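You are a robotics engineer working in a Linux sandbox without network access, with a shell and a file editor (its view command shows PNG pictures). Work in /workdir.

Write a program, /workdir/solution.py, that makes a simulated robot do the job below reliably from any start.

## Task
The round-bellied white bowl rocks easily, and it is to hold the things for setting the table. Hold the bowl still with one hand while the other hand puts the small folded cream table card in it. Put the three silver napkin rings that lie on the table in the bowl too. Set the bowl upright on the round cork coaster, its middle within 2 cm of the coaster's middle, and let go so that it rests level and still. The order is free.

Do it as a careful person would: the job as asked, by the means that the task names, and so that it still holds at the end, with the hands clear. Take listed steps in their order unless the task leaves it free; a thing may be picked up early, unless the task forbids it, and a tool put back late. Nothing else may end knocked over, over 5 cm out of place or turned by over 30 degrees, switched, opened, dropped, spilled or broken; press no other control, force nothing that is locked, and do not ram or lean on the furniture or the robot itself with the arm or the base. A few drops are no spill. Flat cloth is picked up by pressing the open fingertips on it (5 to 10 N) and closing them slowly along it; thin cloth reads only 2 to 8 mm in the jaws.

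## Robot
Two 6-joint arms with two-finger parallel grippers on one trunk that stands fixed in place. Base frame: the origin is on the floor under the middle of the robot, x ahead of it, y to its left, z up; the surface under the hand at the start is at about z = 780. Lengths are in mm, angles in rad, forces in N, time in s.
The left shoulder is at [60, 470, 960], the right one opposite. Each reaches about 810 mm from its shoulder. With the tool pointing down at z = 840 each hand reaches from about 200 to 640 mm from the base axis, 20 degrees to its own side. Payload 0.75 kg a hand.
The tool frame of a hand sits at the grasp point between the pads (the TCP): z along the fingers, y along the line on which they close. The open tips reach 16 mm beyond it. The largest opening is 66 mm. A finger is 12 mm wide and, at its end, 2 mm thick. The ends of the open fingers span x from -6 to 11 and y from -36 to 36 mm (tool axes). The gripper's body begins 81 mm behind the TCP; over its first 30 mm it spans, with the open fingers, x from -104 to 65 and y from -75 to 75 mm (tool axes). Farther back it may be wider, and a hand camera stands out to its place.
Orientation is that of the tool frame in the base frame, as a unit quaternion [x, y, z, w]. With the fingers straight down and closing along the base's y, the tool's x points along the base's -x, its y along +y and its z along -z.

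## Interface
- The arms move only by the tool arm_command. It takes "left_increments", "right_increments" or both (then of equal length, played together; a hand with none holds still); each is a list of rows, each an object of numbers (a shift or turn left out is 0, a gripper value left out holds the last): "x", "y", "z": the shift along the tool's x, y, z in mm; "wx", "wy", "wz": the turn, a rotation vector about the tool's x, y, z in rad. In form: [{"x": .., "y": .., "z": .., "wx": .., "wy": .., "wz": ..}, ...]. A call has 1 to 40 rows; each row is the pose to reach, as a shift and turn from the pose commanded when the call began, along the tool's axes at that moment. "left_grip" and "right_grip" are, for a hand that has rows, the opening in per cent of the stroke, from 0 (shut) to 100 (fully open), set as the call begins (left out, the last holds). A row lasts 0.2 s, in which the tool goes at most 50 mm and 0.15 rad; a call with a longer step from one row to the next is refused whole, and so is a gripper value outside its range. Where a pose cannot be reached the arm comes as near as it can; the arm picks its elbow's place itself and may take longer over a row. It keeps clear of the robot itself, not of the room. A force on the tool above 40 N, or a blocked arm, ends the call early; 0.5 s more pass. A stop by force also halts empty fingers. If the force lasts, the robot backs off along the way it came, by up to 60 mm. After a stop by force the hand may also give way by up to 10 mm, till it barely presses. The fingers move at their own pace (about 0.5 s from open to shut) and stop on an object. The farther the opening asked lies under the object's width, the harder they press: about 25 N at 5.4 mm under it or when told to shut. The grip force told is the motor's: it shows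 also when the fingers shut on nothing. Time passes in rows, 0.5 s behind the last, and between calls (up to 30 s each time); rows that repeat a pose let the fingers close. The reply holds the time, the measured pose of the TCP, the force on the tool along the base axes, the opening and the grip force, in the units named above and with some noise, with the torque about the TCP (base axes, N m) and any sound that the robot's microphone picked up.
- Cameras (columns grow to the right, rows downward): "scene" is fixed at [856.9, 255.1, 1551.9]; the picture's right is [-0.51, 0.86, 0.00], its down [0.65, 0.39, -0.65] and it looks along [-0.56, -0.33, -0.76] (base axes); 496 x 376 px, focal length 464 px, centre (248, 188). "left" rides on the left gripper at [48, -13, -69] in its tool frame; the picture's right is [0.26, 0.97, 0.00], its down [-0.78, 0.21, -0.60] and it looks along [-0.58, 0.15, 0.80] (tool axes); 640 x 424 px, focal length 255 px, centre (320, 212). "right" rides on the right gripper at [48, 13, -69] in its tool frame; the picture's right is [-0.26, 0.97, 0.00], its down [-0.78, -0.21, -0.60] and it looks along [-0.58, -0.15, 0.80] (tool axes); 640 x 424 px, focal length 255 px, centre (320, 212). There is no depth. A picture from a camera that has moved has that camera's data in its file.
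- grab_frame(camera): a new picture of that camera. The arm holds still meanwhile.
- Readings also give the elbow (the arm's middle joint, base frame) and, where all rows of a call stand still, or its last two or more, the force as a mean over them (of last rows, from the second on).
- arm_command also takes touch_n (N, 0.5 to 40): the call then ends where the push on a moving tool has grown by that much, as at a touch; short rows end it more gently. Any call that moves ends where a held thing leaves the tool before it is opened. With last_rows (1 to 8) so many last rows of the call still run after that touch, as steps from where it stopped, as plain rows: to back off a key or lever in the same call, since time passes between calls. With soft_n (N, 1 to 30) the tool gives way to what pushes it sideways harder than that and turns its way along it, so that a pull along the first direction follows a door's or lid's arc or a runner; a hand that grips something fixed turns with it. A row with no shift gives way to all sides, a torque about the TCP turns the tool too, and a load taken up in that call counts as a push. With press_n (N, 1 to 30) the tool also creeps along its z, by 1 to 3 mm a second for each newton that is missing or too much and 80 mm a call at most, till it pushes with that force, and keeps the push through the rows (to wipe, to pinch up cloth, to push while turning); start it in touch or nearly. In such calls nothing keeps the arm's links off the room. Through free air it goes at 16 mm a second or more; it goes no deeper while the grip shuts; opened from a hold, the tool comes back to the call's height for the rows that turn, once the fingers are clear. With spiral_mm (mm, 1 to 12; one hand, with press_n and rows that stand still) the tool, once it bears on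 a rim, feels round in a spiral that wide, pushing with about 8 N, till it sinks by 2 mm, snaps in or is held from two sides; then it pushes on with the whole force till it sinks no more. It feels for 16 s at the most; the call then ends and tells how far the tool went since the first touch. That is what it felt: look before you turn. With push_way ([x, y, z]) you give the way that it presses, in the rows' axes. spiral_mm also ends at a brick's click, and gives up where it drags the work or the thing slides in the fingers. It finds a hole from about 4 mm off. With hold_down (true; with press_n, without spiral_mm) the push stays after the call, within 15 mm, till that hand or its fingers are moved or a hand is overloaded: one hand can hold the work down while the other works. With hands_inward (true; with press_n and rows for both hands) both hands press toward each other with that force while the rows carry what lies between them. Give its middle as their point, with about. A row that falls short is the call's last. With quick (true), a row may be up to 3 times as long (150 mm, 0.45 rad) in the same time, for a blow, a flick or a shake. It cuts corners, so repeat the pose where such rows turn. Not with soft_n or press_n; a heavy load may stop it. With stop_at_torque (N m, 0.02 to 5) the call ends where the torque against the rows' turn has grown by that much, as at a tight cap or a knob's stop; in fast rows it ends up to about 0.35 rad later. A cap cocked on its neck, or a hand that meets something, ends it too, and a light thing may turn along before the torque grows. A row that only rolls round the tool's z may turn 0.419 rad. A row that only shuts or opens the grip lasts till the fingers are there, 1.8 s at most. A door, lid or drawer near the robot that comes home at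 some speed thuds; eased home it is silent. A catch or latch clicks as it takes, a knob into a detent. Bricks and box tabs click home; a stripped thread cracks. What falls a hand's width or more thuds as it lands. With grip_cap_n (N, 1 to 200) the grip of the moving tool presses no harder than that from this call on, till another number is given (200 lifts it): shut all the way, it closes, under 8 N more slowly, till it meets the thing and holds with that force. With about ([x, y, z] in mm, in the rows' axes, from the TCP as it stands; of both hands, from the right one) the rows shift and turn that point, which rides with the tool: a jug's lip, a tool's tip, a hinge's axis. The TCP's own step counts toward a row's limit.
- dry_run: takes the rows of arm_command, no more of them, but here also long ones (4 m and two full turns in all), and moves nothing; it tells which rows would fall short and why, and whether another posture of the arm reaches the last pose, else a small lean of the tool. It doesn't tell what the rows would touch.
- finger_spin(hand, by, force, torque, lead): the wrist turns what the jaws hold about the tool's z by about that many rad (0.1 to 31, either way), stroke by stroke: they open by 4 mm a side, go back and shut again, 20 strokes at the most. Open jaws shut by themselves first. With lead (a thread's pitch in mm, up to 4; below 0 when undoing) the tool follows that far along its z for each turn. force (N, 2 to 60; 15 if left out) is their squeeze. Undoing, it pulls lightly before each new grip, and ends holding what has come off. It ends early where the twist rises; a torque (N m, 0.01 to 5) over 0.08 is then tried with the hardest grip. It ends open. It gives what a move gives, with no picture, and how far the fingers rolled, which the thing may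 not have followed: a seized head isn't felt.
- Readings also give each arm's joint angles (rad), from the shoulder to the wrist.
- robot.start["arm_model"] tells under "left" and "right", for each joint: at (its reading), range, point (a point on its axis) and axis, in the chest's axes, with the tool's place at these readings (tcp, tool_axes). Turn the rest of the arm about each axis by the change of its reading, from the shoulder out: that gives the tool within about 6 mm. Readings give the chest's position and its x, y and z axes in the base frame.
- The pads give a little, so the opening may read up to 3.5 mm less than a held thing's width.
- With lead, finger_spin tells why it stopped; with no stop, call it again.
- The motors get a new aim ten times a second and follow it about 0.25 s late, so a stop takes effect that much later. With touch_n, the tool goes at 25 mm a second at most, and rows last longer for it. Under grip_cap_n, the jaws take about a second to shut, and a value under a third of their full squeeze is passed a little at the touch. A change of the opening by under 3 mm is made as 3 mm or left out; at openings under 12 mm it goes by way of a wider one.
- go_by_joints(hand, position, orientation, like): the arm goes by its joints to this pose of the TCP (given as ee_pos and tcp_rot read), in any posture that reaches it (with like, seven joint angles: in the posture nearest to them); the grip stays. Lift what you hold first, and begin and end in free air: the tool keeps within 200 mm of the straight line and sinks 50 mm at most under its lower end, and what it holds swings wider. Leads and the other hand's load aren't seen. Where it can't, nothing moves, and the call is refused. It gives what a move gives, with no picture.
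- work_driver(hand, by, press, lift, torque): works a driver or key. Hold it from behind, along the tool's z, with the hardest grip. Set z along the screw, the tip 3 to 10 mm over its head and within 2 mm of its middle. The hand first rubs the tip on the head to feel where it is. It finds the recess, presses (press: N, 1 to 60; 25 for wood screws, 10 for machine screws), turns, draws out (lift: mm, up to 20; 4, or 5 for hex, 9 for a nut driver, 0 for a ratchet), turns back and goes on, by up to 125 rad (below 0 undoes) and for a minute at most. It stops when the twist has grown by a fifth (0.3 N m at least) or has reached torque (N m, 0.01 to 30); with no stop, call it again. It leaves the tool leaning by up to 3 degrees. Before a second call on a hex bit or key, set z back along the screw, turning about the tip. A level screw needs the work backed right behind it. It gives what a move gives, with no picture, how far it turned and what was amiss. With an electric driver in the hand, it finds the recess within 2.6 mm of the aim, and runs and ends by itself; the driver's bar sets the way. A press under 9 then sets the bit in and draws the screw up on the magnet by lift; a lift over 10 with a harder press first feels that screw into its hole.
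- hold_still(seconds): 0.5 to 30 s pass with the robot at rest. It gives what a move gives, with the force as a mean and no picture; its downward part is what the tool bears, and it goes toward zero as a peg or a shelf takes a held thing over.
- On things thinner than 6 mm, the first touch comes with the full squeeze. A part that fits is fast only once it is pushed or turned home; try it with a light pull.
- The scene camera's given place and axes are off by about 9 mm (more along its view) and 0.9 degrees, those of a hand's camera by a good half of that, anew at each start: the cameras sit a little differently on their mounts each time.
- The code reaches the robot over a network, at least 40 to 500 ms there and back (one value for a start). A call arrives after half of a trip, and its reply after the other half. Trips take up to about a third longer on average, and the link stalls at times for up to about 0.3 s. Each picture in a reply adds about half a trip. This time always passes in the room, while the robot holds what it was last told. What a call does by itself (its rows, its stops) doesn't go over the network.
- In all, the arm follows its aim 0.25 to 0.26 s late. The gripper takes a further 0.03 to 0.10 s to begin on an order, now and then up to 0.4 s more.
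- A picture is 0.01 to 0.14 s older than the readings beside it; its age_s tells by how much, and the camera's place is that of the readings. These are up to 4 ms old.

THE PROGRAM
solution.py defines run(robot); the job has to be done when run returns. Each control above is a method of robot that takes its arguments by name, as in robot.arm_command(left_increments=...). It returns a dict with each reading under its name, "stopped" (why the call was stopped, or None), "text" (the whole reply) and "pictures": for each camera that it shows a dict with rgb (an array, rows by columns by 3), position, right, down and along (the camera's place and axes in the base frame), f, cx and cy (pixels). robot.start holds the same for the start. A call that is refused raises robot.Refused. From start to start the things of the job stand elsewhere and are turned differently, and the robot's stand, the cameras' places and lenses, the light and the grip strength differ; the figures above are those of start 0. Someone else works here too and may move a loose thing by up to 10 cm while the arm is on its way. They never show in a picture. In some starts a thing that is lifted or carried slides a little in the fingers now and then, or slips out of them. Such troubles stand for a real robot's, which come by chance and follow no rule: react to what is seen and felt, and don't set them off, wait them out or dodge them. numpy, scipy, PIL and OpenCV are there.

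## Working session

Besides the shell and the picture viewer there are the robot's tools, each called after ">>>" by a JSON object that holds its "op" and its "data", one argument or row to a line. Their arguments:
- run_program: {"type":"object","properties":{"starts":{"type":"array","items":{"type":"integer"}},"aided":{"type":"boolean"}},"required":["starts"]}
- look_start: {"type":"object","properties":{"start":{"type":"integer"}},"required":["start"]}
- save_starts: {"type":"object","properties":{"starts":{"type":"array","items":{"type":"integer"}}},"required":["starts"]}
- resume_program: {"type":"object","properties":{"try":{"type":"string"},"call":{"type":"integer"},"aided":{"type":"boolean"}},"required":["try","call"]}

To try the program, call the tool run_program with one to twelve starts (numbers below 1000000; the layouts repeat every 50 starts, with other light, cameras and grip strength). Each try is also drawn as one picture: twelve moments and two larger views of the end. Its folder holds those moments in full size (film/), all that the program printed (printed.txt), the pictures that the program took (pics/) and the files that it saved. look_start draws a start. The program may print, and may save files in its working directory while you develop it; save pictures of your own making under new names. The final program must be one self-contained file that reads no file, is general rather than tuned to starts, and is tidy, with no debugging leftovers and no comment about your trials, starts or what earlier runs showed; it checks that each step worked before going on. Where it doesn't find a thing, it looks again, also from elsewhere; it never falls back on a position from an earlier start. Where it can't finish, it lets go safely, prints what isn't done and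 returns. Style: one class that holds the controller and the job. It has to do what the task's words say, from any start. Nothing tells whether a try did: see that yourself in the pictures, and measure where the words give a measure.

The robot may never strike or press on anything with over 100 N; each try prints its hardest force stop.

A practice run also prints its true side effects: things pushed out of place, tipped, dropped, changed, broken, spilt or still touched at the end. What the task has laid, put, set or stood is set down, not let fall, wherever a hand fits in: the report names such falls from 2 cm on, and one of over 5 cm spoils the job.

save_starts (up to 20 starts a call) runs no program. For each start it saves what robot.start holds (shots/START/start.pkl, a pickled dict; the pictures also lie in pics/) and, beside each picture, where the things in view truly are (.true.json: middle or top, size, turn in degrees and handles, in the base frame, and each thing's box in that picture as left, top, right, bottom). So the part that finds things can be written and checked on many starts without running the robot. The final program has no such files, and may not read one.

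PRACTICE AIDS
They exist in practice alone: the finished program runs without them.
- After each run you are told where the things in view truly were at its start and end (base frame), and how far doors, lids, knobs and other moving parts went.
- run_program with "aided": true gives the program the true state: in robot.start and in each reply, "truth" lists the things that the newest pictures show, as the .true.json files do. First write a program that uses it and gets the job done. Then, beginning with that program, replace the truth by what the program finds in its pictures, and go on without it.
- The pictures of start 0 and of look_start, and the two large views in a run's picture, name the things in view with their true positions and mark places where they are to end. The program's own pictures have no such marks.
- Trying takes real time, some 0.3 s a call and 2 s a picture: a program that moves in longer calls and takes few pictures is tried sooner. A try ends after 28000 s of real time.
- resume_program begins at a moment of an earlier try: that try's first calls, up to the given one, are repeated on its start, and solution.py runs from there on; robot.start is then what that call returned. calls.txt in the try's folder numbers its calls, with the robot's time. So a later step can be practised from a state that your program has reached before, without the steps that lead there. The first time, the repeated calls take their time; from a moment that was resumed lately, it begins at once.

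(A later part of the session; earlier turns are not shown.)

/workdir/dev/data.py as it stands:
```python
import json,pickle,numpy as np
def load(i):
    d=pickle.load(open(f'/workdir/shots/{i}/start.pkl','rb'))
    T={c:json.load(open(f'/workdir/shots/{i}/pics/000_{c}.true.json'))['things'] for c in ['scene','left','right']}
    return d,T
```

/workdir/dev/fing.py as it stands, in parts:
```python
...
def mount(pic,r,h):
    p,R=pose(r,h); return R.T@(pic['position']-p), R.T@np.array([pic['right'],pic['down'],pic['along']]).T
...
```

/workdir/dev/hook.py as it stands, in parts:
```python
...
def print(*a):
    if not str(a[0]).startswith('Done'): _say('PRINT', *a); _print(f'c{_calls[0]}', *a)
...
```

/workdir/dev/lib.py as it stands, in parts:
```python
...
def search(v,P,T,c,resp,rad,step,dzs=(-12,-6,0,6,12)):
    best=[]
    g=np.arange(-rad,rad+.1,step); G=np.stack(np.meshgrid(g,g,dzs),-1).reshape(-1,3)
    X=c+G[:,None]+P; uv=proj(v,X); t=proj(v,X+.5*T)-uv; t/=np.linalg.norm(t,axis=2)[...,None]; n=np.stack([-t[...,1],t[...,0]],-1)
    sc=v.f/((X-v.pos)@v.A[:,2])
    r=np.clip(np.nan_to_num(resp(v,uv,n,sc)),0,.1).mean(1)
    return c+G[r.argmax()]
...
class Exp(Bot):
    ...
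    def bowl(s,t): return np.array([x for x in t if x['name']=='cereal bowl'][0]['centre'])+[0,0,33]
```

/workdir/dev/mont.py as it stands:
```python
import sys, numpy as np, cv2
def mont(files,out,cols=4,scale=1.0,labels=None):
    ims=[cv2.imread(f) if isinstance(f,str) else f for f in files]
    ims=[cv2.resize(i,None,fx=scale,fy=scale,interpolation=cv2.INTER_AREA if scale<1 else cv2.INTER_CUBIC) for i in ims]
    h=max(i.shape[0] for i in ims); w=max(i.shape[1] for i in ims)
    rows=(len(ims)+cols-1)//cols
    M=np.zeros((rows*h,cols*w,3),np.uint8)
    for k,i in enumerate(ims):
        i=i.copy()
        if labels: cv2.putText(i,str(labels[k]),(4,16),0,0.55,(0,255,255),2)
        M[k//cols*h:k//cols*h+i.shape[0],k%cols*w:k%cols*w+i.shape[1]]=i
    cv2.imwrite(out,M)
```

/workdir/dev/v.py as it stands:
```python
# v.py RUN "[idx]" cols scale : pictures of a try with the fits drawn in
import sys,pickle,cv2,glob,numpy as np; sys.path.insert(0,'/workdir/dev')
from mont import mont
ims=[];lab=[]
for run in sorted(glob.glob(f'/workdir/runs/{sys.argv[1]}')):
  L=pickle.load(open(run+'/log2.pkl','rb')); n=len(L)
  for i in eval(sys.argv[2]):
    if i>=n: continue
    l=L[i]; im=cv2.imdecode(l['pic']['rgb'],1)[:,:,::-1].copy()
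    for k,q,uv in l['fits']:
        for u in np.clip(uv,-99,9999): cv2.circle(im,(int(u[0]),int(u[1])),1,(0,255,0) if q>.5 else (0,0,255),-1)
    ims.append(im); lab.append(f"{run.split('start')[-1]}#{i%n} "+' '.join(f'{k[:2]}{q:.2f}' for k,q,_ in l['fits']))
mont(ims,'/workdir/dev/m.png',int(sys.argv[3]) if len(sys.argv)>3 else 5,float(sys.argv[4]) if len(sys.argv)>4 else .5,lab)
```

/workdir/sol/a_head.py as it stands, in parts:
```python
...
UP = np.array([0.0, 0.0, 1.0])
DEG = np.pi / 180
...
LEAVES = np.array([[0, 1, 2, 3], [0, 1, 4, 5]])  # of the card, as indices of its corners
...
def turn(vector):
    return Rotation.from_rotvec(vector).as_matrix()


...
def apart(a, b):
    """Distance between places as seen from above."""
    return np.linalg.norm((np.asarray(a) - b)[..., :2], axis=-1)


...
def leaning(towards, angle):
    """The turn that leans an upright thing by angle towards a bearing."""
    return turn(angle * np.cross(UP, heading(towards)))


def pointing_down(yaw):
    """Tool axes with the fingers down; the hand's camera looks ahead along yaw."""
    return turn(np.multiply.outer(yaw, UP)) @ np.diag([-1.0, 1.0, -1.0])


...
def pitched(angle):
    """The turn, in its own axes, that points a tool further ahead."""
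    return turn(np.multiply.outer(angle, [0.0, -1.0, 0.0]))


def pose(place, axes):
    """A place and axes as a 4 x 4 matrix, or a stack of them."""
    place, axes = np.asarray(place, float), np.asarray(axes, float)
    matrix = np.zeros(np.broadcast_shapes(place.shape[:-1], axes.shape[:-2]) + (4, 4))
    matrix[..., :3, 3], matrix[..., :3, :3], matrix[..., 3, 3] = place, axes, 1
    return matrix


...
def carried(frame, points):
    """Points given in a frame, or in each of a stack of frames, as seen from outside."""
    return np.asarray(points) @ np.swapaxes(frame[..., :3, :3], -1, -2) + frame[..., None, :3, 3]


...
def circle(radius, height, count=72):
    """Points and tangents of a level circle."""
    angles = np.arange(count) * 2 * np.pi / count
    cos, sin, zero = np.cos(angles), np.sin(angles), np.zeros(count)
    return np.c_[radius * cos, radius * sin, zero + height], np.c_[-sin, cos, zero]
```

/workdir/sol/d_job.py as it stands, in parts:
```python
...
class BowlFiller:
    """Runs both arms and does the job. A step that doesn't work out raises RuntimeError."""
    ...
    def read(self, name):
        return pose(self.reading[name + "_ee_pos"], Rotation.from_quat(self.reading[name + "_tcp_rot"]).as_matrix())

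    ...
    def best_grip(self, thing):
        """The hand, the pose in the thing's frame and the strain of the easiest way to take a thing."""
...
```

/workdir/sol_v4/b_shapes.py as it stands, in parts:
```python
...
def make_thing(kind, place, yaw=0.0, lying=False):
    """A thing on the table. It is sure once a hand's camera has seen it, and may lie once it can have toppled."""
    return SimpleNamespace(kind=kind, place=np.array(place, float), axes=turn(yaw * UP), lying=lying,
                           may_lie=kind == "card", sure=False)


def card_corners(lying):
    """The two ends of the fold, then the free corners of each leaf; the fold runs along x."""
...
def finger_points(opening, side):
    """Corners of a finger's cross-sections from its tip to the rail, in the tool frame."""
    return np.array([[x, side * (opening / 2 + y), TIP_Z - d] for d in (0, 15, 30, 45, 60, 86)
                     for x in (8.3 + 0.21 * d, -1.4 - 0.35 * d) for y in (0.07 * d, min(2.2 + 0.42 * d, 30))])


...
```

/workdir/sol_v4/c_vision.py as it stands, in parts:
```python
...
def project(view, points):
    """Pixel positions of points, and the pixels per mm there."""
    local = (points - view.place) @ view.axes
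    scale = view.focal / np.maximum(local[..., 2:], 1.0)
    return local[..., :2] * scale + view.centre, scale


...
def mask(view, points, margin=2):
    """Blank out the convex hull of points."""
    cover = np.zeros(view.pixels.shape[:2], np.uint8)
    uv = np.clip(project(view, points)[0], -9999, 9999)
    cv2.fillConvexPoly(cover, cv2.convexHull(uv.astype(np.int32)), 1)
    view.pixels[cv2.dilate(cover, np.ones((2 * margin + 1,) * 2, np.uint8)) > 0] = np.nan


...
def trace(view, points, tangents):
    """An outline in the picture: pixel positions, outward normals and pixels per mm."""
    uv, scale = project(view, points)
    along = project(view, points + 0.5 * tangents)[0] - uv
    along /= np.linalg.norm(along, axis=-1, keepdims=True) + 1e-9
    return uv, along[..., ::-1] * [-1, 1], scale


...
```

>>> {"op": "run_program", "data": {
  "starts": [119,123,125,126,127,128,129,130,131,132],
  "aided": true
}}

```text
start 119: the program ran to its end; ended at 242 s after 158 calls; force stops 0; side effects: none; picture: runs/043_start119/film.png
truly, at the start (base frame, mm): cereal bowl middle [440.0, -88.0, 814.0], turned -87.0 degrees; table card middle [270.0, 224.0, 808.0], turned 19.0 degrees; bowl top [440.0, -88.0, 788.0], turned -87.0 degrees; napkin ring middle [565.0, 68.0, 794.0], turned 150.0 degrees; napkin ring middle [304.0, 307.0, 794.0], turned 20.0 degrees; napkin ring middle [439.0, 202.0, 794.0], turned -52.0 degrees; coaster top [438.0, -301.0, 786.0], turned 91.0 degrees; coaster middle [438.0, -301.0, 783.0], turned 91.0 degrees; thin coverless book middle [743.0, -89.0, 865.0], turned 0.0 degrees; glue-stained coverless book middle [741.0, -60.0, 860.0], turned 0.0 degrees; tall coverless book middle [743.0, -28.0, 864.0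], turned 0.0 degrees; short pale coverless book middle [743.0, 1.0, 854.0], turned 0.0 degrees
truly, at the end (base frame, mm): cereal bowl middle [435.0, -302.0, 820.0], turned -104.0 degrees; table card middle [424.0, -307.0, 844.0], turned 115.0 degrees; bowl top [435.0, -302.0, 794.0], turned -104.0 degrees; napkin ring middle [449.0, -270.0, 829.0], turned 91.0 degrees; napkin ring middle [468.0, -315.0, 826.0], turned 64.0 degrees; napkin ring middle [423.0, -306.0, 808.0], turned 3.0 degrees; coaster top [438.0, -301.0, 786.0], turned 91.0 degrees; coaster middle [438.0, -301.0, 783.0], turned 91.0 degrees; green candle lighter middle [675.0, -627.0, 790.0], turned 0.0 degrees
truly, parts that move: lighter gas slider slides from 0 (shut) to 12 (open) mm: 0 at the start, 0 to 0 on the way, 0 at the end; lighter trigger slides from 0 (shut) to 9 (open) mm: -0 at the start, -0 to -0 on the way, -0 at the end
c116 Mishap: the bowl slid in the right hand.
c131 Mishap: the bowl slipped out of the right hand.

start 123: the program ran to its end; ended at 235 s after 152 calls; force stops 0; side effects: none; picture: runs/043_start123/film.png
truly, at the start (base frame, mm): cereal bowl middle [324.0, -204.0, 814.0], turned -104.0 degrees; table card middle [391.0, 147.0, 808.0], turned -113.0 degrees; bowl top [324.0, -204.0, 788.0], turned -104.0 degrees; napkin ring middle [509.0, -3.0, 794.0], turned -58.0 degrees; napkin ring middle [295.0, 198.0, 794.0], turned 21.0 degrees; napkin ring middle [486.0, 173.0, 794.0], turned 127.0 degrees; coaster top [503.0, -344.0, 786.0], turned 101.0 degrees; coaster middle [503.0, -344.0, 783.0], turned 101.0 degrees; dark carved bookend middle [739.0, 124.0, 878.0], turned -180.0 degrees; short tan coverless book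 middle [742.0, -16.0, 853.0], turned 0.0 degrees
truly, at the end (base frame, mm): cereal bowl middle [497.0, -340.0, 820.0], turned -140.0 degrees; table card middle [493.0, -334.0, 847.0], turned -77.0 degrees; bowl top [497.0, -340.0, 794.0], turned -140.0 degrees; napkin ring middle [522.0, -313.0, 830.0], turned -99.0 degrees; napkin ring middle [486.0, -338.0, 808.0], turned 78.0 degrees; napkin ring middle [524.0, -362.0, 826.0], turned 103.0 degrees; coaster top [503.0, -344.0, 786.0], turned 101.0 degrees; coaster middle [503.0, -344.0, 783.0], turned 101.0 degrees; medium white pumpkin middle [645.0, 415.0, 833.0], turned -172.0 degrees; shed antler middle [591.0, 712.0, 861.0], turned 84.0 degrees
truly, parts that move: lighter gas slider slides from 0 (shut) to 12 (open) mm: 0 at the start, 0 to 0 on the way, 0 at the end; lighter trigger slides from 0 (shut) to 9 (open) mm: -0 at the start, -0 to -0 on the way, -0 at the end
c43 Mishap: the ring slipped out of the left hand.

start 125: the program ran to its end; ended at 246 s after 152 calls; force stops 0; side effects: none; picture: runs/043_start125/film.png
truly, at the start (base frame, mm): cereal bowl middle [517.0, -129.0, 814.0], turned -54.0 degrees; table card middle [409.0, 49.0, 808.0], turned 58.0 degrees; bowl top [517.0, -129.0, 788.0], turned -54.0 degrees; napkin ring middle [570.0, 17.0, 794.0], turned -4.0 degrees; napkin ring middle [466.0, 253.0, 794.0], turned -106.0 degrees; napkin ring middle [546.0, 192.0, 794.0], turned -148.0 degrees; coaster top [324.0, -342.0, 786.0], turned -15.0 degrees; coaster middle [324.0, -342.0, 783.0], turned -15.0 degrees
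truly, at the end (base frame, mm): cereal bowl middle [326.0, -343.0, 820.0], turned -20.0 degrees; table card middle [315.0, -348.0, 845.0], turned 111.0 degrees; bowl top [326.0, -343.0, 794.0], turned -20.0 degrees; napkin ring middle [354.0, -364.0, 825.0], turned 101.0 degrees; napkin ring middle [313.0, -341.0, 808.0], turned -56.0 degrees; napkin ring middle [337.0, -320.0, 821.0], turned 125.0 degrees; coaster top [324.0, -342.0, 786.0], turned -15.0 degrees; coaster middle [324.0, -342.0, 783.0], turned -15.0 degrees

start 126: the program ran to its end; ended at 242 s after 149 calls; force stops 0; side effects: none; picture: runs/043_start126/film.png
truly, at the start (base frame, mm): cereal bowl middle [406.0, -122.0, 814.0], turned 174.0 degrees; table card middle [346.0, 94.0, 808.0], turned 140.0 degrees; bowl top [406.0, -122.0, 788.0], turned 174.0 degrees; napkin ring middle [577.0, 24.0, 794.0], turned -48.0 degrees; napkin ring middle [530.0, 182.0, 794.0], turned -88.0 degrees; napkin ring middle [478.0, 315.0, 794.0], turned 46.0 degrees; coaster top [390.0, -345.0, 786.0], turned -100.0 degrees; coaster middle [390.0, -345.0, 783.0], turned -100.0 degrees
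truly, at the end (base frame, mm): cereal bowl middle [386.0, -346.0, 820.0], turned 155.0 degrees; table card middle [375.0, -351.0, 844.0], turned 114.0 degrees; bowl top [386.0, -346.0, 794.0], turned 155.0 degrees; napkin ring middle [402.0, -314.0, 831.0], turned -114.0 degrees; napkin ring middle [417.0, -361.0, 825.0], turned -72.0 degrees; napkin ring middle [373.0, -347.0, 808.0], turned 82.0 degrees; coaster top [390.0, -345.0, 786.0], turned -100.0 degrees; coaster middle [390.0, -345.0, 783.0], turned -100.0 degrees; medium white pumpkin middle [695.0, 415.0, 833.0], turned -172.0 degrees

start 127: the program ran to its end; ended at 2118 s after 1223 calls; force stops 0; side effects: tent card was dropped, not set down; table card was let fall 10 cm into its place; picture: runs/043_start127/film.png
truly, at the start (base frame, mm): cereal bowl middle [358.0, -75.0, 814.0], turned -81.0 degrees; table card middle [418.0, 93.0, 808.0], turned -87.0 degrees; bowl top [358.0, -75.0, 788.0], turned -81.0 degrees; napkin ring middle [617.0, 156.0, 794.0], turned 12.0 degrees; napkin ring middle [502.0, 303.0, 794.0], turned 74.0 degrees; napkin ring middle [448.0, 199.0, 794.0], turned -114.0 degrees; coaster top [508.0, -245.0, 786.0], turned -148.0 degrees; coaster middle [508.0, -245.0, 783.0], turned -148.0 degrees
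truly, at the end (base frame, mm): cereal bowl middle [361.0, -22.0, 814.0], turned -123.0 degrees; table card middle [375.0, 135.0, 808.0], turned -54.0 degrees; napkin ring middle [382.0, 5.0, 822.0], turned -99.0 degrees; napkin ring middle [348.0, -23.0, 802.0], turned 111.0 degrees; napkin ring middle [389.0, -40.0, 822.0], turned -154.0 degrees; coaster top [508.0, -245.0, 786.0], turned -148.0 degrees; coaster middle [508.0, -245.0, 783.0], turned -148.0 degrees
truly, parts that move: lighter gas slider slides from 0 (shut) to 12 (open) mm: 0 at the start, 0 to 0 on the way, 0 at the end
c124 Mishap: the bowl is not where it was.
c157 Mishap: the card slipped out of the left hand.
c203 Mishap: the bowl is not where it was.
c239 Mishap: the bowl is not where it was.
c276 Mishap: the bowl is not where it was.
c308 Mishap: the card slipped out of the left hand.
c353 Mishap: the bowl is not where it was.
c388 Mishap: the bowl is not where it was.
c424 Mishap: the bowl is not where it was.
c456 Mishap: the card slipped out of the left hand.
c490 Mishap: the bowl is not where it was.
c524 Mishap: the card slipped out of the left hand.
c558 Mishap: the bowl is not where it was.
c607 Mishap: the card slipped out of the left hand.
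c655 Mishap: the bowl is not where it was.
c692 Mishap: the bowl is not where it was.
c728 Mishap: the bowl is not where it was.
c762 Mishap: the card slipped out of the left hand.
c808 Mishap: the bowl is not where it was.
c846 Mishap: the bowl is not where it was.
c883 Mishap: the bowl is not where it was.
c884 Mishap: the card slipped out of the left hand.
c932 Mishap: the bowl is not where it was.
c966 Mishap: the card slipped out of the left hand.
c985 Mishap: the card slipped out of the left hand.
c1023 Mishap: the bowl is not where it was.
c1059 Mishap: the bowl is not where it was.
c1095 Mishap: the bowl is not where it was.
c1098 Mishap: the card slipped out of the left hand.
c1131 Mishap: the bowl is not where it was.
c1166 Mishap: the card slipped out of the left hand.
c1214 Mishap: the bowl is not where it was.
c1215 Mishap: the card slipped out of the left hand.
c1223 Not done: a card is not in the bowl; the bowl was not seen on the middle of the coaster.

start 128: the program ran to its end; ended at 241 s after 161 calls; force stops 0; side effects: none; picture: runs/043_start128/film.png
truly, at the start (base frame, mm): cereal bowl middle [535.0, -47.0, 814.0], turned -33.0 degrees; table card middle [393.0, 214.0, 808.0], turned 132.0 degrees; bowl top [535.0, -47.0, 788.0], turned -33.0 degrees; napkin ring middle [622.0, 113.0, 794.0], turned 86.0 degrees; napkin ring middle [302.0, 298.0, 794.0], turned 84.0 degrees; napkin ring middle [626.0, 232.0, 794.0], turned 79.0 degrees; coaster top [525.0, -283.0, 786.0], turned 17.0 degrees
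truly, at the end (base frame, mm): cereal bowl middle [529.0, -282.0, 820.0], turned -45.0 degrees; table card middle [515.0, -279.0, 846.0], turned 74.0 degrees; bowl top [529.0, -282.0, 794.0], turned -45.0 degrees; napkin ring middle [559.0, -264.0, 827.0], turned -28.0 degrees; napkin ring middle [517.0, -279.0, 808.0], turned 91.0 degrees; napkin ring middle [546.0, -312.0, 827.0], turned 150.0 degrees; coaster top [525.0, -283.0, 786.0], turned 17.0 degrees; coaster middle [525.0, -283.0, 783.0], turned 17.0 degrees; lighter gas slider middle [639.0, -621.0, 802.0], slid to 0.0 (shut 0.0, open 12.0)
truly, parts that move: lighter gas slider slides from 0 (shut) to 12 (open) mm: 0 at the start, 0 to 0 on the way, 0 at the end; lighter trigger slides from 0 (shut) to 9 (open) mm: -0 at the start, -0 to -0 on the way, -0 at the end

start 129: the program ran to its end; ended at 428 s after 240 calls; force stops 0; side effects: none; picture: runs/043_start129/film.png
truly, at the start (base frame, mm): cereal bowl middle [512.0, -164.0, 814.0], turned -40.0 degrees; table card middle [330.0, -54.0, 808.0], turned 76.0 degrees; bowl top [512.0, -164.0, 788.0], turned -40.0 degrees; napkin ring middle [432.0, 2.0, 794.0], turned -170.0 degrees; napkin ring middle [351.0, 144.0, 794.0], turned 14.0 degrees; napkin ring middle [448.0, 237.0, 794.0], turned -101.0 degrees; coaster top [384.0, -424.0, 786.0], turned -19.0 degrees; coaster middle [384.0, -424.0, 783.0], turned -19.0 degrees; dark carved bookend middle [739.0, 74.0, 878.0], turned -180.0 degrees
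truly, at the end (base frame, mm): cereal bowl middle [353.0, -18.0, 814.0], turned -9.0 degrees; table card middle [465.0, 91.0, 791.0], turned 143.0 degrees; bowl top [353.0, -18.0, 788.0], turned -9.0 degrees; napkin ring middle [341.0, -17.0, 802.0], turned 170.0 degrees; napkin ring middle [360.0, 8.0, 816.0], turned -54.0 degrees; napkin ring middle [384.0, -34.0, 819.0], turned -100.0 degrees; coaster top [384.0, -424.0, 786.0], turned -19.0 degrees; coaster middle [384.0, -424.0, 783.0], turned -19.0 degrees; medium white pumpkin middle [645.0, 365.0, 833.0], turned -172.0 degrees; shed antler middle [591.0, 662.0, 861.0], turned 84.0 degrees
c16 Mishap: the card is not where it was.
c30 Mishap: the card slipped out of the left hand.
c144 Mishap: no hand can get at the card.
c157 Mishap: no hand can get at the card.
c170 Mishap: no hand can get at the card.
c183 Mishap: no hand can get at the card.
c196 Mishap: no hand can get at the card.
c209 Mishap: no hand can get at the card.
c222 Mishap: no hand can get at the card.
c235 Mishap: no hand can get at the card.
c240 Not done: a card is not in the bowl; the bowl was not seen on the middle of the coaster.

start 130: the program ran to its end; ended at 255 s after 168 calls; force stops 0; side effects: none; picture: runs/043_start130/film.png
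truly, at the start (base frame, mm): cereal bowl middle [485.0, -50.0, 814.0], turned -90.0 degrees; table card middle [421.0, 211.0, 808.0], turned 110.0 degrees; bowl top [485.0, -50.0, 788.0], turned -90.0 degrees; napkin ring middle [583.0, 171.0, 794.0], turned 126.0 degrees; napkin ring middle [312.0, 254.0, 794.0], turned 143.0 degrees; napkin ring middle [551.0, 333.0, 794.0], turned -130.0 degrees; coaster top [352.0, -360.0, 786.0], turned 164.0 degrees; coaster middle [352.0, -360.0, 783.0], turned 164.0 degrees
truly, at the end (base frame, mm): cereal bowl middle [347.0, -361.0, 820.0], turned -79.0 degrees; table card middle [336.0, -366.0, 846.0], turned 115.0 degrees; napkin ring middle [382.0, -368.0, 827.0], turned -160.0 degrees; napkin ring middle [337.0, -368.0, 808.0], turned -161.0 degrees; napkin ring middle [353.0, -326.0, 827.0], turned 144.0 degrees; coaster middle [352.0, -360.0, 783.0], turned 164.0 degrees
truly, parts that move: lighter gas slider slides from 0 (shut) to 12 (open) mm: 0 at the start, 0 to 0 on the way, 0 at the end; lighter trigger slides from 0 (shut) to 9 (open) mm: -0 at the start, -0 to -0 on the way, -0 at the end
c133 Mishap: the bowl slid in the right hand.

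start 131: the program ran to its end; ended at 232 s after 159 calls; force stops 0; side effects: none; picture: runs/043_start131/film.png
truly, at the start (base frame, mm): cereal bowl middle [324.0, 1.0, 814.0], turned 73.0 degrees; table card middle [266.0, 155.0, 808.0], turned -100.0 degrees; bowl top [324.0, 1.0, 788.0], turned 73.0 degrees; napkin ring middle [360.0, 207.0, 794.0], turned -169.0 degrees; napkin ring middle [292.0, 311.0, 794.0], turned 106.0 degrees; napkin ring middle [504.0, 212.0, 794.0], turned 109.0 degrees; coaster top [496.0, -304.0, 786.0], turned 106.0 degrees; medium white pumpkin middle [645.0, 515.0, 833.0], turned -172.0 degrees
truly, at the end (base frame, mm): cereal bowl middle [501.0, -303.0, 820.0], turned 23.0 degrees; table card middle [489.0, -303.0, 845.0], turned -86.0 degrees; bowl top [501.0, -303.0, 794.0], turned 23.0 degrees; napkin ring middle [517.0, -280.0, 822.0], turned 105.0 degrees; napkin ring middle [524.0, -328.0, 825.0], turned 90.0 degrees; napkin ring middle [491.0, -297.0, 808.0], turned 157.0 degrees; coaster top [496.0, -304.0, 786.0], turned 106.0 degrees; coaster middle [496.0, -304.0, 783.0], turned 106.0 degrees; lighter gas slider middle [589.0, -571.0, 802.0], slid to 0.0 (shut 0.0, open 12.0); green candle lighter middle [675.0, -577.0, 790.0], turned 0.0 degrees
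truly, parts that move: lighter gas slider slides from 0 (shut) to 12 (open) mm: 0 at the start, 0 to 0 on the way, 0 at the end; lighter trigger slides from 0 (shut) to 9 (open) mm: -0 at the start, -0 to -0 on the way, -0 at the end
c44 Mishap: the bowl is not where it was.

start 132: the program ran to its end; ended at 297 s after 182 calls; force stops 0; side effects: none; picture: runs/043_start132/film.png
truly, at the start (base frame, mm): cereal bowl middle [452.0, -4.0, 814.0], turned 152.0 degrees; table card middle [296.0, 176.0, 808.0], turned 69.0 degrees; bowl top [452.0, -4.0, 788.0], turned 152.0 degrees; napkin ring middle [552.0, 147.0, 794.0], turned 131.0 degrees; napkin ring middle [351.0, 337.0, 794.0], turned 1.0 degrees; napkin ring middle [528.0, 233.0, 794.0], turned 68.0 degrees; coaster top [469.0, -188.0, 786.0], turned 165.0 degrees; coaster middle [469.0, -188.0, 783.0], turned 165.0 degrees
truly, at the end (base frame, mm): cereal bowl middle [474.0, -187.0, 820.0], turned 157.0 degrees; table card middle [462.0, -191.0, 846.0], turned 104.0 degrees; bowl top [474.0, -188.0, 794.0], turned 157.0 degrees; napkin ring middle [485.0, -164.0, 821.0], turned 50.0 degrees; napkin ring middle [462.0, -188.0, 808.0], turned 47.0 degrees; napkin ring middle [501.0, -210.0, 826.0], turned 101.0 degrees; coaster top [469.0, -188.0, 786.0], turned 165.0 degrees; coaster middle [469.0, -188.0, 783.0], turned 165.0 degrees; lighter gas slider middle [589.0, -571.0, 802.0], slid to 0.0 (shut 0.0, open 12.0); green candle lighter middle [675.0, -577.0, 790.0], turned 0.0 degrees
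truly, parts that move: lighter gas slider slides from 0 (shut) to 12 (open) mm: 0 at the start, 0 to 0 on the way, 0 at the end
c22 Mishap: the bowl slid in the right hand.
c107 Mishap: the card slipped out of the left hand.
```

```bash
cd /workdir
sed -n '/c10[0-9] put_card/,/c12[4-9] PRINT/p' runs/043_start127/trace.txt | cut -c1-190 | tail -22; grep -B6 "PRINT Mishap: the bowl is not" runs/043_start127/trace.txt | grep "seek" | cut -c1-150 | head -16
```

```text
 166.1 c106     seek #32 bowl 35 q0.97 s0.46 [364. -20. 782.] d [-2. 12.  2.] tilt [0. 0.] 0.1s
 166.1 c107       cmd r 5 [392. -94. 865.] o 36.2 F [-4. -6.  4.]
 168.2 c108     seek #33 bowl 15 q0.96 s0.35 [363. -18. 780.] d [-0.  1. -0.] tilt [-0. -0.] 0.0s
 168.2 c109       cmd r 5 [390. -82. 838.] o 36.2 F [2. 2. 3.]
 170.2 c110       cmd r 2 [388. -84. 834.] o 36.2 F [3. 5. 2.]
 171.3 c111       cmd r 5 [388. -84. 834.] o 10.9 F [3. 2. 2.]
 173.2 c111 take card[365. 145.]
 173.2 c112       cmd l 9 [322. 192. 944.] o 46.6 F [-9. 10. -0.]
 175.7 c113       cmd l 3 [332. 180. 913.] o 46.6 F [-5.  6.  4.]
 177.0 c114     seek #34 card 35 q0.72 s1.00 [368. 143. 782.] d [ 3. -2.  2.] tilt [1. 1.] 0.1s
 177.0 c115       cmd l 5 [344. 166. 868.] o 46.6 F [ 2. -2.  7.]
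 179.1 c116     seek #35 card 15 q0.85 s1.00 [367. 145. 778.] d [ 2.  0. -2.] tilt [-0.  1.] 0.0s
 179.1 c117       cmd l 5 [350. 162. 828.] o 46.6 F [-8.  9.  4.]
 181.1 c118       cmd l 2 [353. 159. 830.] o 46.6 F [-9. 10.  3.]
 182.2 c119       cmd l 5 [354. 158. 831.] o 17.6 F [-6.  5.  4.]
 186.0 c119 lift left
 186.0 c120       cmd l 5 [351. 161. 853.] o 18.2 F [  0.   2. -11.]
 187.7 c121       cmd l 14 [427. 138. 937.] o 18.2 F [-20.   9.  -0.]
 191.2 c122     seek #36 bowl 40 q0.33 s0.10 [385. -20. 781.] d [21. -1.  1.] tilt [-1. -1.] 0.1s
 191.2 c123       cmd l 4 [416. 113. 930.] o 18.2 F [ 6. -2.  4.]
 193.0 c124     seek #37 bowl 40 q0.55 s0.14 [381. -26. 779.] d [17. -8. -1.] tilt [-1. -2.] 0.1s
 193.0 c124 PRINT Mishap: the bowl is not where it was.
 191.2 c122     seek #36 bowl 40 q0.33 s0.10 [385. -20. 781.] d [21. -1.  1.] tilt [-1. -1.] 0.1s
 193.0 c124     seek #37 bowl 40 q0.55 s0.14 [381. -26. 779.] d [17. -8. -1.] tilt [-1. -2.] 0.1s
 327.2 c201     seek #56 bowl 40 q0.22 s0.08 [390. -12. 781.] d [24.  2.  1.] tilt [-0.  0.] 0.1s
 329.0 c203     seek #57 bowl 40 q0.44 s0.11 [383. -23. 780.] d [18. -9.  0.] tilt [-1. -1.] 0.1s
 389.7 c237     seek #66 bowl 40 q0.28 s0.07 [390. -11. 780.] d [24.  3.  0.] tilt [-0.  0.] 0.1s
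 391.5 c239     seek #67 bowl 40 q0.48 s0.12 [383. -20. 781.] d [17. -6.  1.] tilt [-1. -1.] 0.1s
 453.0 c274     seek #76 bowl 40 q0.28 s0.07 [390.  -9. 779.] d [23.  3. -1.] tilt [-0. -0.] 0.1s
 454.8 c276     seek #77 bowl 40 q0.44 s0.10 [383. -17. 782.] d [16. -4.  2.] tilt [-2. -1.] 0.1s
 589.8 c351     seek #96 bowl 40 q0.39 s0.10 [388. -11. 780.] d [23.  1.  0.] tilt [-2. -1.] 0.1s
 591.7 c353     seek #97 bowl 40 q0.61 s0.14 [384. -19. 778.] d [19. -8. -2.] tilt [-1. -2.] 0.1s
 650.5 c386     seek #106 bowl 40 q0.28 s0.11 [389.  -7. 781.] d [24.  2.  1.] tilt [-0.  0.] 0.1s
 652.4 c388     seek #107 bowl 40 q0.56 s0.12 [384. -17. 779.] d [18. -8. -1.] tilt [-1. -1.] 0.1s
 713.4 c422     seek #116 bowl 40 q0.21 s0.08 [388.  -4. 781.] d [22.  2.  1.] tilt [-0.  0.] 0.1s
 715.3 c424     seek #117 bowl 40 q0.49 s0.11 [383. -14. 779.] d [17. -8. -1.] tilt [-1. -1.] 0.1s
 829.1 c488     seek #134 bowl 40 q0.22 s0.10 [389.  -2. 779.] d [25.  4. -1.] tilt [-0. -0.] 0.1s
 831.0 c490     seek #135 bowl 40 q0.42 s0.12 [383. -12. 780.] d [19. -6. -0.] tilt [-1. -1.] 0.1s
```

```bash
cd /workdir; sed -n '/c 2[4-9]/,/c 4[0-4] put_ring/p' runs/043_start129/trace.txt | cut -c1-190 | head -40; echo ...; sed -n '/c13[0-9] put_card/,/c144 PRINT/p' runs/043_start129/trace.txt | cut -c1-170 | tail -12
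```

```text
  42.4 c 24       cmd l 5 [302. -82. 857.] o 46.1 F [-9. 19.  1.]
  45.2 c 25     seek #10 card 15 q0.79 s1.00 [ 296. -116.  781.] d [ 2. -1.  1.] tilt [-0. -1.] 0.0s
  45.2 c 26       cmd l 5 [302. -95. 829.] o 46.1 F [-9. 18.  4.]
  47.7 c 27       cmd l 5 [302. -98. 829.] o 21.1 F [-4.  9.  2.]
  51.7 c 27 lift left
  51.7 c 28       cmd l 5 [301. -93. 842.] o 20.8 F [-1.  2. -8.]
  53.6 c 28 put_aside left
  53.6 c 28 set_down left
  53.6 c 29       cmd l 3 [298. -86. 880.] o 20.8 F [ 1. -2. -7.]
  55.1 c 30       cmd l 16 [435.  91. 891.] o 0.0 F [ 4. -4.  1.] stopped in row 15 (left hand): the held thing left the tool; the commanded pose is now the measured one
  59.5 c 30 PRINT Mishap: the card slipped out of the left hand.
  59.5 c 30 free_hands
  59.5 c 31       cmd l 5 [435.  91. 891.] o 35.8 F [ 3. -1.  1.]
  61.6 c 32       cmd l 8 [413. 113. 969.] o 35.8 F [-0.  0. -8.]
  64.2 c 32 track_down card[447.  78.]
  64.2 c 32 find card[447.  78.]
  64.2 c 32 look_round card[447.  78.]
  64.2 c 33       cmd l 4 [ 419.  109. 1000.] o 65.9 F [-15.  15.  -5.]
  65.9 c 34     seek #11 card 135 q0.42 s1.00 [457.  99. 785.] d [10. 21.  5.] tilt [0. 0.] 0.6s
  65.9 c 34     seek #11 cardL 135 q0.93 s1.00 [458.  72. 778.] d [11. -7. -2.] tilt [-1.  1.] 0.9s
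  65.9 c 34 clear_away ring[423. -13.]
  65.9 c 34 take ring[423. -13.]
  65.9 c 35       cmd l 11 [ 291.  423. 1003.] o 65.9 F [11. -3.  2.]
  71.3 c 36       cmd r 13 [407. -29. 924.] o 65.9 F [-14. -20.  -4.]
  74.9 c 37       cmd r 3 [412. -22. 895.] o 65.9 F [3. 3. 6.]
  76.3 c 38     seek #12 ring 35 q0.95 s1.00 [432.   4. 777.] d [ 8. 17. -3.] tilt [-0. -0.] 0.1s
  76.3 c 39       cmd r 5 [428.  -2. 842.] o 65.9 F [-17. -20.   0.]
  79.0 c 40     seek #13 ring 15 q0.82 s1.00 [431.   5. 779.] d [-1.  1. -1.] tilt [-0.  0.] 0.0s
  79.0 c 41       cmd r 5 [432.   5. 813.] o 65.9 F [-6. -8.  4.]
  81.6 c 42       cmd r 5 [432.   6. 812.] o 44.5 F [3. 3. 6.]
  83.7 c 42 lift right
  83.7 c 43       cmd r 4 [428.   0. 819.] o 44.5 F [-3. -5. -7.]
  85.4 c 43 put_aside right
  85.4 c 43 set_down right
  85.4 c 44       cmd r 9 [ 318. -155.  836.] o 44.5 F [10. 12. -5.]
  88.2 c 45       cmd r 4 [ 322. -151.  830.] o 44.5 F [2. 3. 7.]
  89.8 c 46       cmd r 5 [ 322. -153.  812.] o 44.5 F [ 2.  3. 11.]
  91.8 c 46 let_go right
  91.8 c 47       cmd r 5 [ 322. -153.  810.] o 52.5 F [2. 0. 4.]
  93.7 c 48       cmd r 8 [ 306. -170.  890.] o 52.5 F [ -1.   0. -11.]
...
 250.4 c136 put_card
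 250.4 c136 take bowl[352. -27.]
 250.4 c137       cmd l 18 [ 292.  421. 1003.] o 53.1 F [11. -3.  3.]
 256.2 c138       cmd r 11 [ 386. -121.  949.] o 36.8 F [-13. -13.  -5.]
 259.3 c139       cmd r 3 [ 385. -111.  920.] o 36.8 F [3. 2. 7.]
 260.8 c140     seek #41 bowl 35 q1.06 s0.44 [363. -17. 782.] d [11. 10.  2.] tilt [-1.  1.] 0.1s
 260.8 c141       cmd r 5 [391. -93. 872.] o 36.8 F [ 2. -0.  5.]
 263.4 c142     seek #42 bowl 15 q1.00 s0.32 [362. -20. 780.] d [-0.  0.  0.] tilt [0. 0.] 0.0s
 263.4 c143       cmd r 5 [387. -86. 842.] o 36.8 F [3. 2. 5.]
 265.9 c144       cmd r 5 [387. -86. 841.] o 10.6 F [-0. -3.  7.]
 268.0 c144 take card[455.  85.]
 268.0 c144 PRINT Mishap: no hand can get at the card.
```

```bash
cd /workdir; python dev/v.py 043_start127 "[36,37]" 2 0.9; cp dev/m.png dev/m1.png; python dev/v.py '043_start12[568]' "[i for i in range(n) if L[i]['cam']=='left' and L[i]['hands']['left'].load is not None and L[i]['hands']['left'].load.kind=='card']" 4 0.45; grep -h -A3 "lift left" runs/04[23]*/trace.txt | grep -c "bowl 40"; python - <<'P'
import glob,re
for f in sorted(glob.glob('/workdir/runs/0[34][923]*/trace.txt')):
    L=open(f).read().split('\n'); on=False; out=[]
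    for l in L:
        if l.endswith('put_card'): on=1
        elif on==1 and 'lift left' in l: on=2
        elif on==2 and ('let_go' in l or 'PRINT' in l): on=0; out.append('|')
        elif on==2:
            g=re.search(r'bowl \d+ q([\d.]+) s([\d.]+).*d \[(.*?)\]',l)
            if g: out.append(f'q{g[1]} s{g[2]} [{" ".join(g[3].replace(".","").split())}]')
    if 'start127' not in f and 'start' in f and out: print(f.split('/')[3][:3],f.split('start')[1][:3],*out[:9])
P
```

```text
64
032 51/ q0.99 s0.42 [20 24 1] q0.96 s0.36 [0 -1 -0] q1.00 s0.42 [-2 -1 0] |
032 60/ q0.99 s0.33 [3 8 -0] q0.93 s0.36 [0 1 1] q0.75 s0.43 [1 1 1] |
032 69/ q0.98 s0.33 [-12 -4 4] q0.85 s0.33 [-0 0 1] q0.77 s0.40 [0 -0 -0] |
032 72/ q0.90 s0.26 [10 4 4] q0.87 s0.29 [-2 -0 -0] q0.80 s0.42 [-2 -1 -1] |
033 52/ q0.94 s0.44 [-17 -0 -0] q0.96 s0.32 [1 -1 1] q0.85 s0.43 [1 1 1] |
033 54/ q0.88 s0.36 [3 3 0] q0.82 s0.31 [-1 1 0] q0.94 s0.46 [-1 -2 -2] |
033 70/ q0.61 s0.24 [1 2 4] q0.80 s0.35 [0 -1 -0] q0.76 s0.38 [-1 -2 -2] |
033 73/ q0.81 s0.28 [2 -3 3] q0.82 s0.26 [-1 1 1] q0.88 s0.40 [-1 0 0] |
033 81/ | q0.95 s0.29 [2 8 6] q0.96 s0.28 [-1 -1 -0] q0.86 s0.43 [-1 -4 -4] |
039 107 q0.95 s0.40 [-10 -2 19] q0.96 s0.32 [1 -1 1] |
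039 113 q0.83 s0.42 [-15 13 -6] q0.80 s0.36 [-1 1 -0] |
039 114 q1.00 s0.31 [5 -8 6] q0.93 s0.32 [-1 2 2] |
039 115 q1.01 s0.36 [-2 6 -4] q1.03 s0.39 [1 -1 -0] |
039 116 | q1.00 s0.33 [-7 -1 11] q1.15 s0.36 [6 8 5] |
039 117 q0.96 s0.39 [-15 12 2] q1.02 s0.29 [0 -0 0] |
039 118 q0.99 s0.31 [-4 5 -4] q0.96 s0.39 [-0 -0 -1] |
039 119 q0.95 s0.28 [-1 1 -2] q1.03 s0.40 [-1 -0 1] |
042 107 q0.98 s0.36 [-10 -3 19] q0.90 s0.38 [1 -1 1] |
042 113 q0.95 s0.40 [-17 18 -4] q0.88 s0.31 [-0 0 1] |
042 119 | q0.94 s0.24 [-1 0 1] q0.93 s0.39 [-0 1 1] | q1.00 s0.29 [-1 5 -3] q1.04 s0.33 [-1 -0 0] |
042 120 q1.01 s0.36 [-1 4 2] q0.97 s0.32 [0 1 1] |
042 121 q1.09 s0.31 [3 -1 7] q0.87 s0.21 [-2 -2 -1] |
042 122 | q0.66 s0.17 [12 1 -5] q0.77 s0.19 [8 3 -5] |
042 123 q1.06 s0.38 [-13 6 4] q1.07 s0.40 [-2 -1 -1] |
042 124 | q0.91 s0.50 [-26 11 14] q0.99 s0.35 [-1 -1 2] |
043 119 q0.93 s0.22 [-1 3 -2] q1.09 s0.32 [0 -0 1] |
043 123 q0.94 s0.31 [-12 4 3] q0.88 s0.46 [-2 0 -1] |
043 125 q0.67 s0.17 [4 -2 -1] q0.83 s0.22 [4 -0 -0] |
043 126 q1.04 s0.33 [1 -2 6] q1.17 s0.25 [0 1 1] |
043 128 q1.00 s0.32 [12 3 10] q1.07 s0.40 [2 0 3] |
043 130 q1.00 s0.54 [-20 9 -6] q0.99 s0.32 [-1 0 1] |
043 131 q1.04 s0.25 [19 5 0] q1.09 s0.31 [-1 -0 1] |
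043 132 q1.07 s0.31 [13 5 11] | q0.50 s0.15 [2 9 -5] q0.72 s0.21 [2 11 -4] |
```

View /workdir/dev/m1.png

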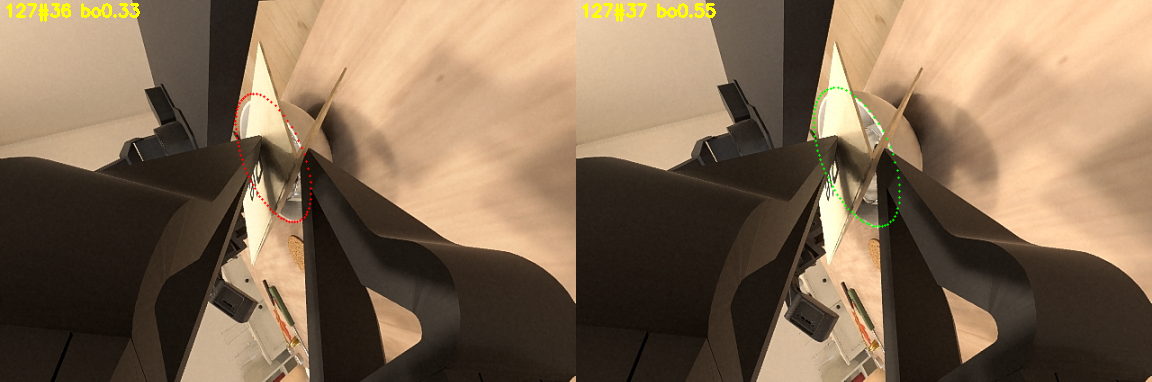

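View /workdir/dev/m.png

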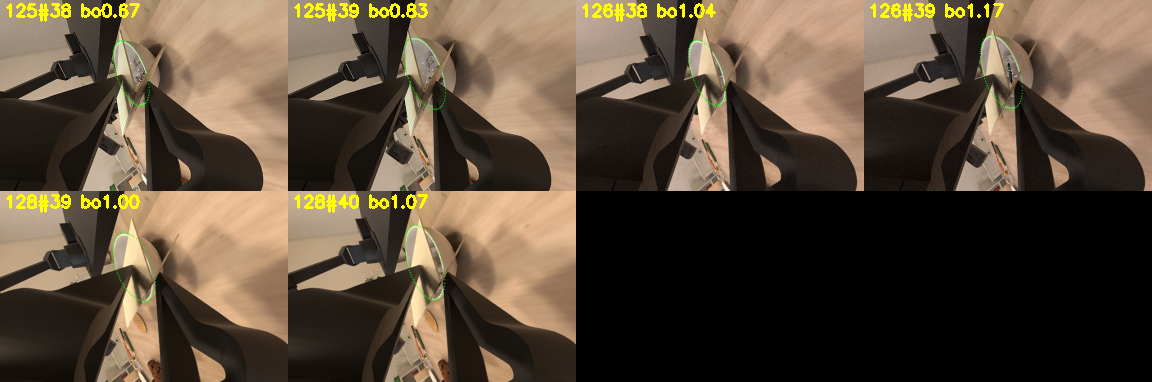

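```bash
cd /workdir; cat dev/mock.py | head -40; cat > dev/t30.py <<'P'
# visible share of the rim from card look poses, with errors
import sys,pickle,numpy as np,cv2
src=''.join(open(f'/workdir/sol/{n}.py').read() for n in 'a_head b_shapes c_vision d_job'.split()); exec(src)
rng=np.random.default_rng(0)
import glob
G=[]
for d in glob.glob('/workdir/runs/04[23]_*'):
    L=pickle.load(open(d+'/log2.pkl','rb'))
    for l in L:
        h=l['hands']['left']
        if l['cam']=='left' and h.load is not None and h.load.kind=='card' and not h.load.lying:
            r=l['r']; tool=pose(r['left_ee_pos'],Rotation.from_quat(r['left_tcp_rot']).as_matrix()); p=l['pic']
            A=np.array([p['right'],p['down'],p['along']]).T; c=np.array(p['position'])+A@h.mount[0]; A=A@h.mount[1]
            G.append((h.grasp,np.linalg.inv(tool)@pose(c,A),r['left_opening'])); break
print(len(G))
views=[]
for g,cam,o in G:
    v=SimpleNamespace(place=cam[:3,3],axes=cam[:3,:3],focal=255,centre=np.array([320,212]),pixels=np.zeros((424,640,1),np.float32))
    for s in(-1,1): mask(v,finger_points(o,s),4)
    for part in card_corners(False)[LEAVES]: mask(v,carried(np.linalg.inv(g),part),6)
    views.append((v,np.isfinite(v.pixels[...,0]),carried(np.linalg.inv(g),[27.5*UP])[0]))
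rim=circle(74.5,67)[0]
def share(p,sig,roll=50):
    out=[]
    for v,ok,mid in views:
        for k in range(8):
            axes=turn(rng.normal(0,2.5*DEG*sig/12,3))@leaning(np.pi/2,roll*DEG)@pointing_down(0.)@pitched(20*DEG)
            T=pose(np.array(p)+rng.normal(0,sig,3)*[1,1,.7]-axes@mid,axes)
            uv=project(v,carried(np.linalg.inv(T),rim))[0].astype(int); ins=(uv>3).all(1)&(uv[:,0]<636)&(uv[:,1]<420)
            out.append(ok[uv[ins,1],uv[ins,0]].sum()/72)
    return np.percentile(out,[3,50])
for z in(115,130,150):
    print('z',z,' v=',*[f'{v:6d}' for v in range(-20,181,20)])
    for u in range(-160,-39,20): print(f'u{u:5d}   ',*['%3d/%2d'%tuple(100*share((u,v,z),13)) for v in range(-20,181,20)])
P
python dev/t30.py
```

```text
import glob,sys,time; sys.path.insert(0,'/workdir/dev')
exec(''.join(open(f).read() for f in sorted(glob.glob('/workdir/sol/[a-d]_*.py'))))
from st import things
from data import load
np.set_printoptions(precision=0,suppress=True,linewidth=200)
class Mock:
    class Refused(Exception): pass
    def __init__(s):
        s.p={'left':pose([268,110,1090],pointing_down(0.)),'right':pose([268,-110,1100],pointing_down(0.))}; s.o={'left':66,'right':66}; s.start=s.rd(); s.calls=0; s.rows=0; s.minroom=(99,''); s.maxs=0; s.minb=(9,'')
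    def rd(s):
        r=dict(stopped=None,text='')
        for h,p in s.p.items(): r[h+'_ee_pos']=p[:3,3]; r[h+'_tcp_rot']=Rotation.from_matrix(p[:3,:3]).as_quat(); r[h+'_opening']=s.o[h]
        return r
    def arm_command(s,**k):
        h='left' if 'left_increments' in k else 'right'; p0=s.p[h]; s.calls+=1; j=s.job; H=getattr(j,h); F=[]
        for r in k[h+'_increments']:
            p=p0@pose([r['x'],r['y'],r['z']],turn([r['wx'],r['wy'],r['wz']])); d=np.linalg.inv(s.p[h])@p
            assert np.linalg.norm(d[:3,3])<50 and np.linalg.norm(turn_of(d[:3,:3]))<.15; s.p[h]=p; s.rows+=1; F.append(p)
        F=np.array(F); s.maxs=max(s.maxs,j.stretch(H,F).max()); s.minb=min(s.minb,(round(float(j.bend(H,F).min()),2),j.op[:8]))
        if h+'_grip' in k: s.o[h]=k[h+'_grip']*.66 if k[h+'_grip'] else {'ring':44,'card':20,'bowl':10}[j.target.kind]
        but=[j.target]+[j.bowl]*(j.op in('put_ring','put_card'))+[j.coaster,j.bowl]*(j.op=='set_on_coaster')
        s.minroom=min(s.minroom,(round(j.room(H,F,s.o[h],but).min()),j.op))
        return s.rd()
shows_ring=shows_card=lambda *a:True
coaster_under=lambda v,b:on_table(b.place)
_p=print
def print(*a):
    if not str(a[0]).startswith('Done'): _p(*a)
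class J(BowlFiller):
    target=None; op=''
    def calibrate(s,h): return True
    def survey(s):
        t=s.t; m=lambda k,p,y=0.:make_thing(k,[*p,780],y)
        s.bowl=m('bowl',t['bowl']); s.coaster=m('coaster',t['coaster']); s.card=m('card',t['card'],t['yaw']); s.loose=[m('ring',r) for r in t['rings']]+[s.card]
        for x in s.obstacles(): x.sure=True
    def sight(s,*a,**k): return True
    def take(s,t):
        s.target=t; h,g,c=s.best_grip(t); s.ops.append(f'{t.kind[0]}{h.name[0].upper()}{c:.0f}'); return super().take(t)
for n in('clear_away','bring_bowl','put_ring','put_card','set_on_coaster','put_aside','inspect'):
    def w(n=n):
17
z 115  v=    -20      0     20     40     60     80    100    120    140    160    180
u -160     11/23  11/23  11/23  11/23  11/24   1/20   4/23  15/31  20/38  29/45  30/54
u -140      9/16   9/16   8/16   8/22   9/25   9/23  11/27  20/33  25/41  31/51  41/59
u -120      6/15   8/13   8/15   9/15   8/24  11/25  16/30  20/37  29/45  38/52  43/61
u -100      7/13   7/13   8/15   8/16  11/25  13/29  13/34  26/41  34/49  34/58  45/64
u  -80      8/15   9/18  11/20  11/22  15/33  19/37  22/41  30/47  33/50  40/56  39/61
u  -60     11/26  13/27  16/27  18/31  20/37  22/44  30/49  27/48  33/47  32/48  36/55
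u  -40     25/34  27/34  22/34  22/37  23/40  26/44  26/45  26/44  32/42  31/43  34/45
z 130  v=    -20      0     20     40     60     80    100    120    140    160    180
u -160      8/17   8/15   8/15   8/18   7/16   4/18   0/18   0/25   0/33  23/43  27/48
u -140      4/15   8/13   8/12   8/15   7/18   6/18   0/22   8/30   9/36  25/44  29/52
u -120      5/12   5/12   8/12   8/13   7/18   8/22   8/25  11/34  23/40  29/48  34/56
u -100      5/13   8/15   9/15   9/15  11/19   9/23  12/30  15/36  29/45  36/52  38/58
u  -80      8/23  12/25  12/25  13/23  15/26  16/33  19/40  23/47  36/50  36/52  36/55
u  -60     15/30  22/31  18/31  20/31  22/32  25/43  25/48  31/51  36/50  32/48  32/45
u  -40     25/38  29/40  26/40  27/37  25/37  22/37  22/42  27/45  31/45  34/41  32/43
z 150  v=    -20      0     20     40     60     80    100    120    140    160    180
u -160      0/13   4/12   4/12   6/12   5/12   0/13   0/12   0/17   0/26   0/36  16/40
u -140      0/11   5/11   5/12   6/13   5/12   1/13   0/15   0/20   0/27  11/38  22/45
u -120      2/12   6/13   7/15   8/16   8/16   5/18   5/19   0/27   9/36  20/40  32/50
u -100      8/20   9/23  11/23  12/23   8/22   8/22  11/27  14/31  25/45  23/51  33/54
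u  -80     11/27  16/30  18/30  18/30  16/30  16/27  16/34  23/45  26/51  36/55  37/54
u  -60     23/34  26/37  25/38  26/37  26/37  23/37  22/38  23/47  37/51  36/47  34/45
u  -40     27/38  33/45  31/45  30/44  26/41  20/40  18/36  18/41  27/44  32/43  33/41
```

```bash
cd /workdir; cat > dev/t31.py <<'P'
# share of lying-card yaws that the left hand can grip, per place (bowl at the station)
import sys,pickle,numpy as np,cv2
src=''.join(open(f'/workdir/sol/{n}.py').read() for n in 'a_head b_shapes c_vision d_job'.split()); exec(src)
st=pickle.load(open('/workdir/shots/0/start.pkl','rb'))
j=BowlFiller(SimpleNamespace(start=st)); j.bowl=make_thing('bowl',[360,-20,780]); j.coaster=make_thing('coaster',[450,-340,780])
print('x\\y ',*[f'{y:4d}' for y in range(-80,401,40)])
for x in range(260,601,40):
    row=[]
    for y in range(-80,401,40):
        if apart([x,y,0],j.bowl.place)<105: row.append('   .'); continue
        ok=0
        for yaw in range(0,360,20):
            j.card=make_thing('card',[x,y,780],yaw*DEG,True); j.loose=[j.card]; ok+=np.isfinite(j.best_grip(j.card)[2])
        row.append(f'{100*ok//18:4d}')
    print(x,'',*row)
P
python dev/t31.py; python - <<'P'
import glob,re
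n=0;ly=0
for f in sorted(glob.glob('/workdir/runs/0[2-4]*/trace.txt')):
    if re.search(r'/03[1-3]|/038',f): continue
    L=open(f).read().split('\n'); o=[]
    for i,l in enumerate(L):
        if 'PRINT Mishap: the card slipped' in l:
            for k in range(i,min(i+40,len(L)-1)):
                a=re.search(r'card 135 q([\d.]+) s\S+ \[(.*?)\]',L[k]); b=re.search(r'cardL 135 q([\d.]+) s\S+ \[(.*?)\]',L[k+1])
                if a and b and max(float(a[1]),float(b[1]))>.52:
                    z=float(b[1])-.05>float(a[1]); n+=1; ly+=z; o.append(('L' if z else 's')+','.join((b if z else a)[2].replace('.','').split()[:2])); break
    if o: print(f.split('/')[3],*o)
print(n,ly)
P
```

```text
x\y   -80  -40    0   40   80  120  160  200  240  280  320  360  400
260    11    .    .   44   55   61   66   66   66   66   66   66   61
300     .    .    .    .   61   72   72   72   72   77   77   83   88
340     .    .    .    .    .   88  100  100  100  100  100  100  100
380     .    .    .    .    .   83  100  100  100  100  100  100  100
420     .    .    .    .   66   77   83  100  100  100  100  100  100
460     5    .    .   55   66   72   88   94   94  100  100  100  100
500    11   44   50   55   61   77   83   83   88   88   94   94   94
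540    22   44   50   55   66   72   77   77   83   83   83   88   88
580    16   44   50   61   61   66   61   72   72   77   77   77   77
028_start36 s323,127 s309,135
028_start37 s272,31 s284,69
028_start62 s309,62 s347,96 s466,183
028_start63 s277,78
035_start54 s337,148
039_start113 s330,-142
042_start119 s331,207 s337,116
042_start122 s384,92 s457,82
043_start127 s361,128 s366,135 s378,182 s372,174 s378,122 s367,106 s354,97 s382,98 s390,123 s378,144 s376,134
043_start129 L458,72
043_start132 L388,90
27 2
```

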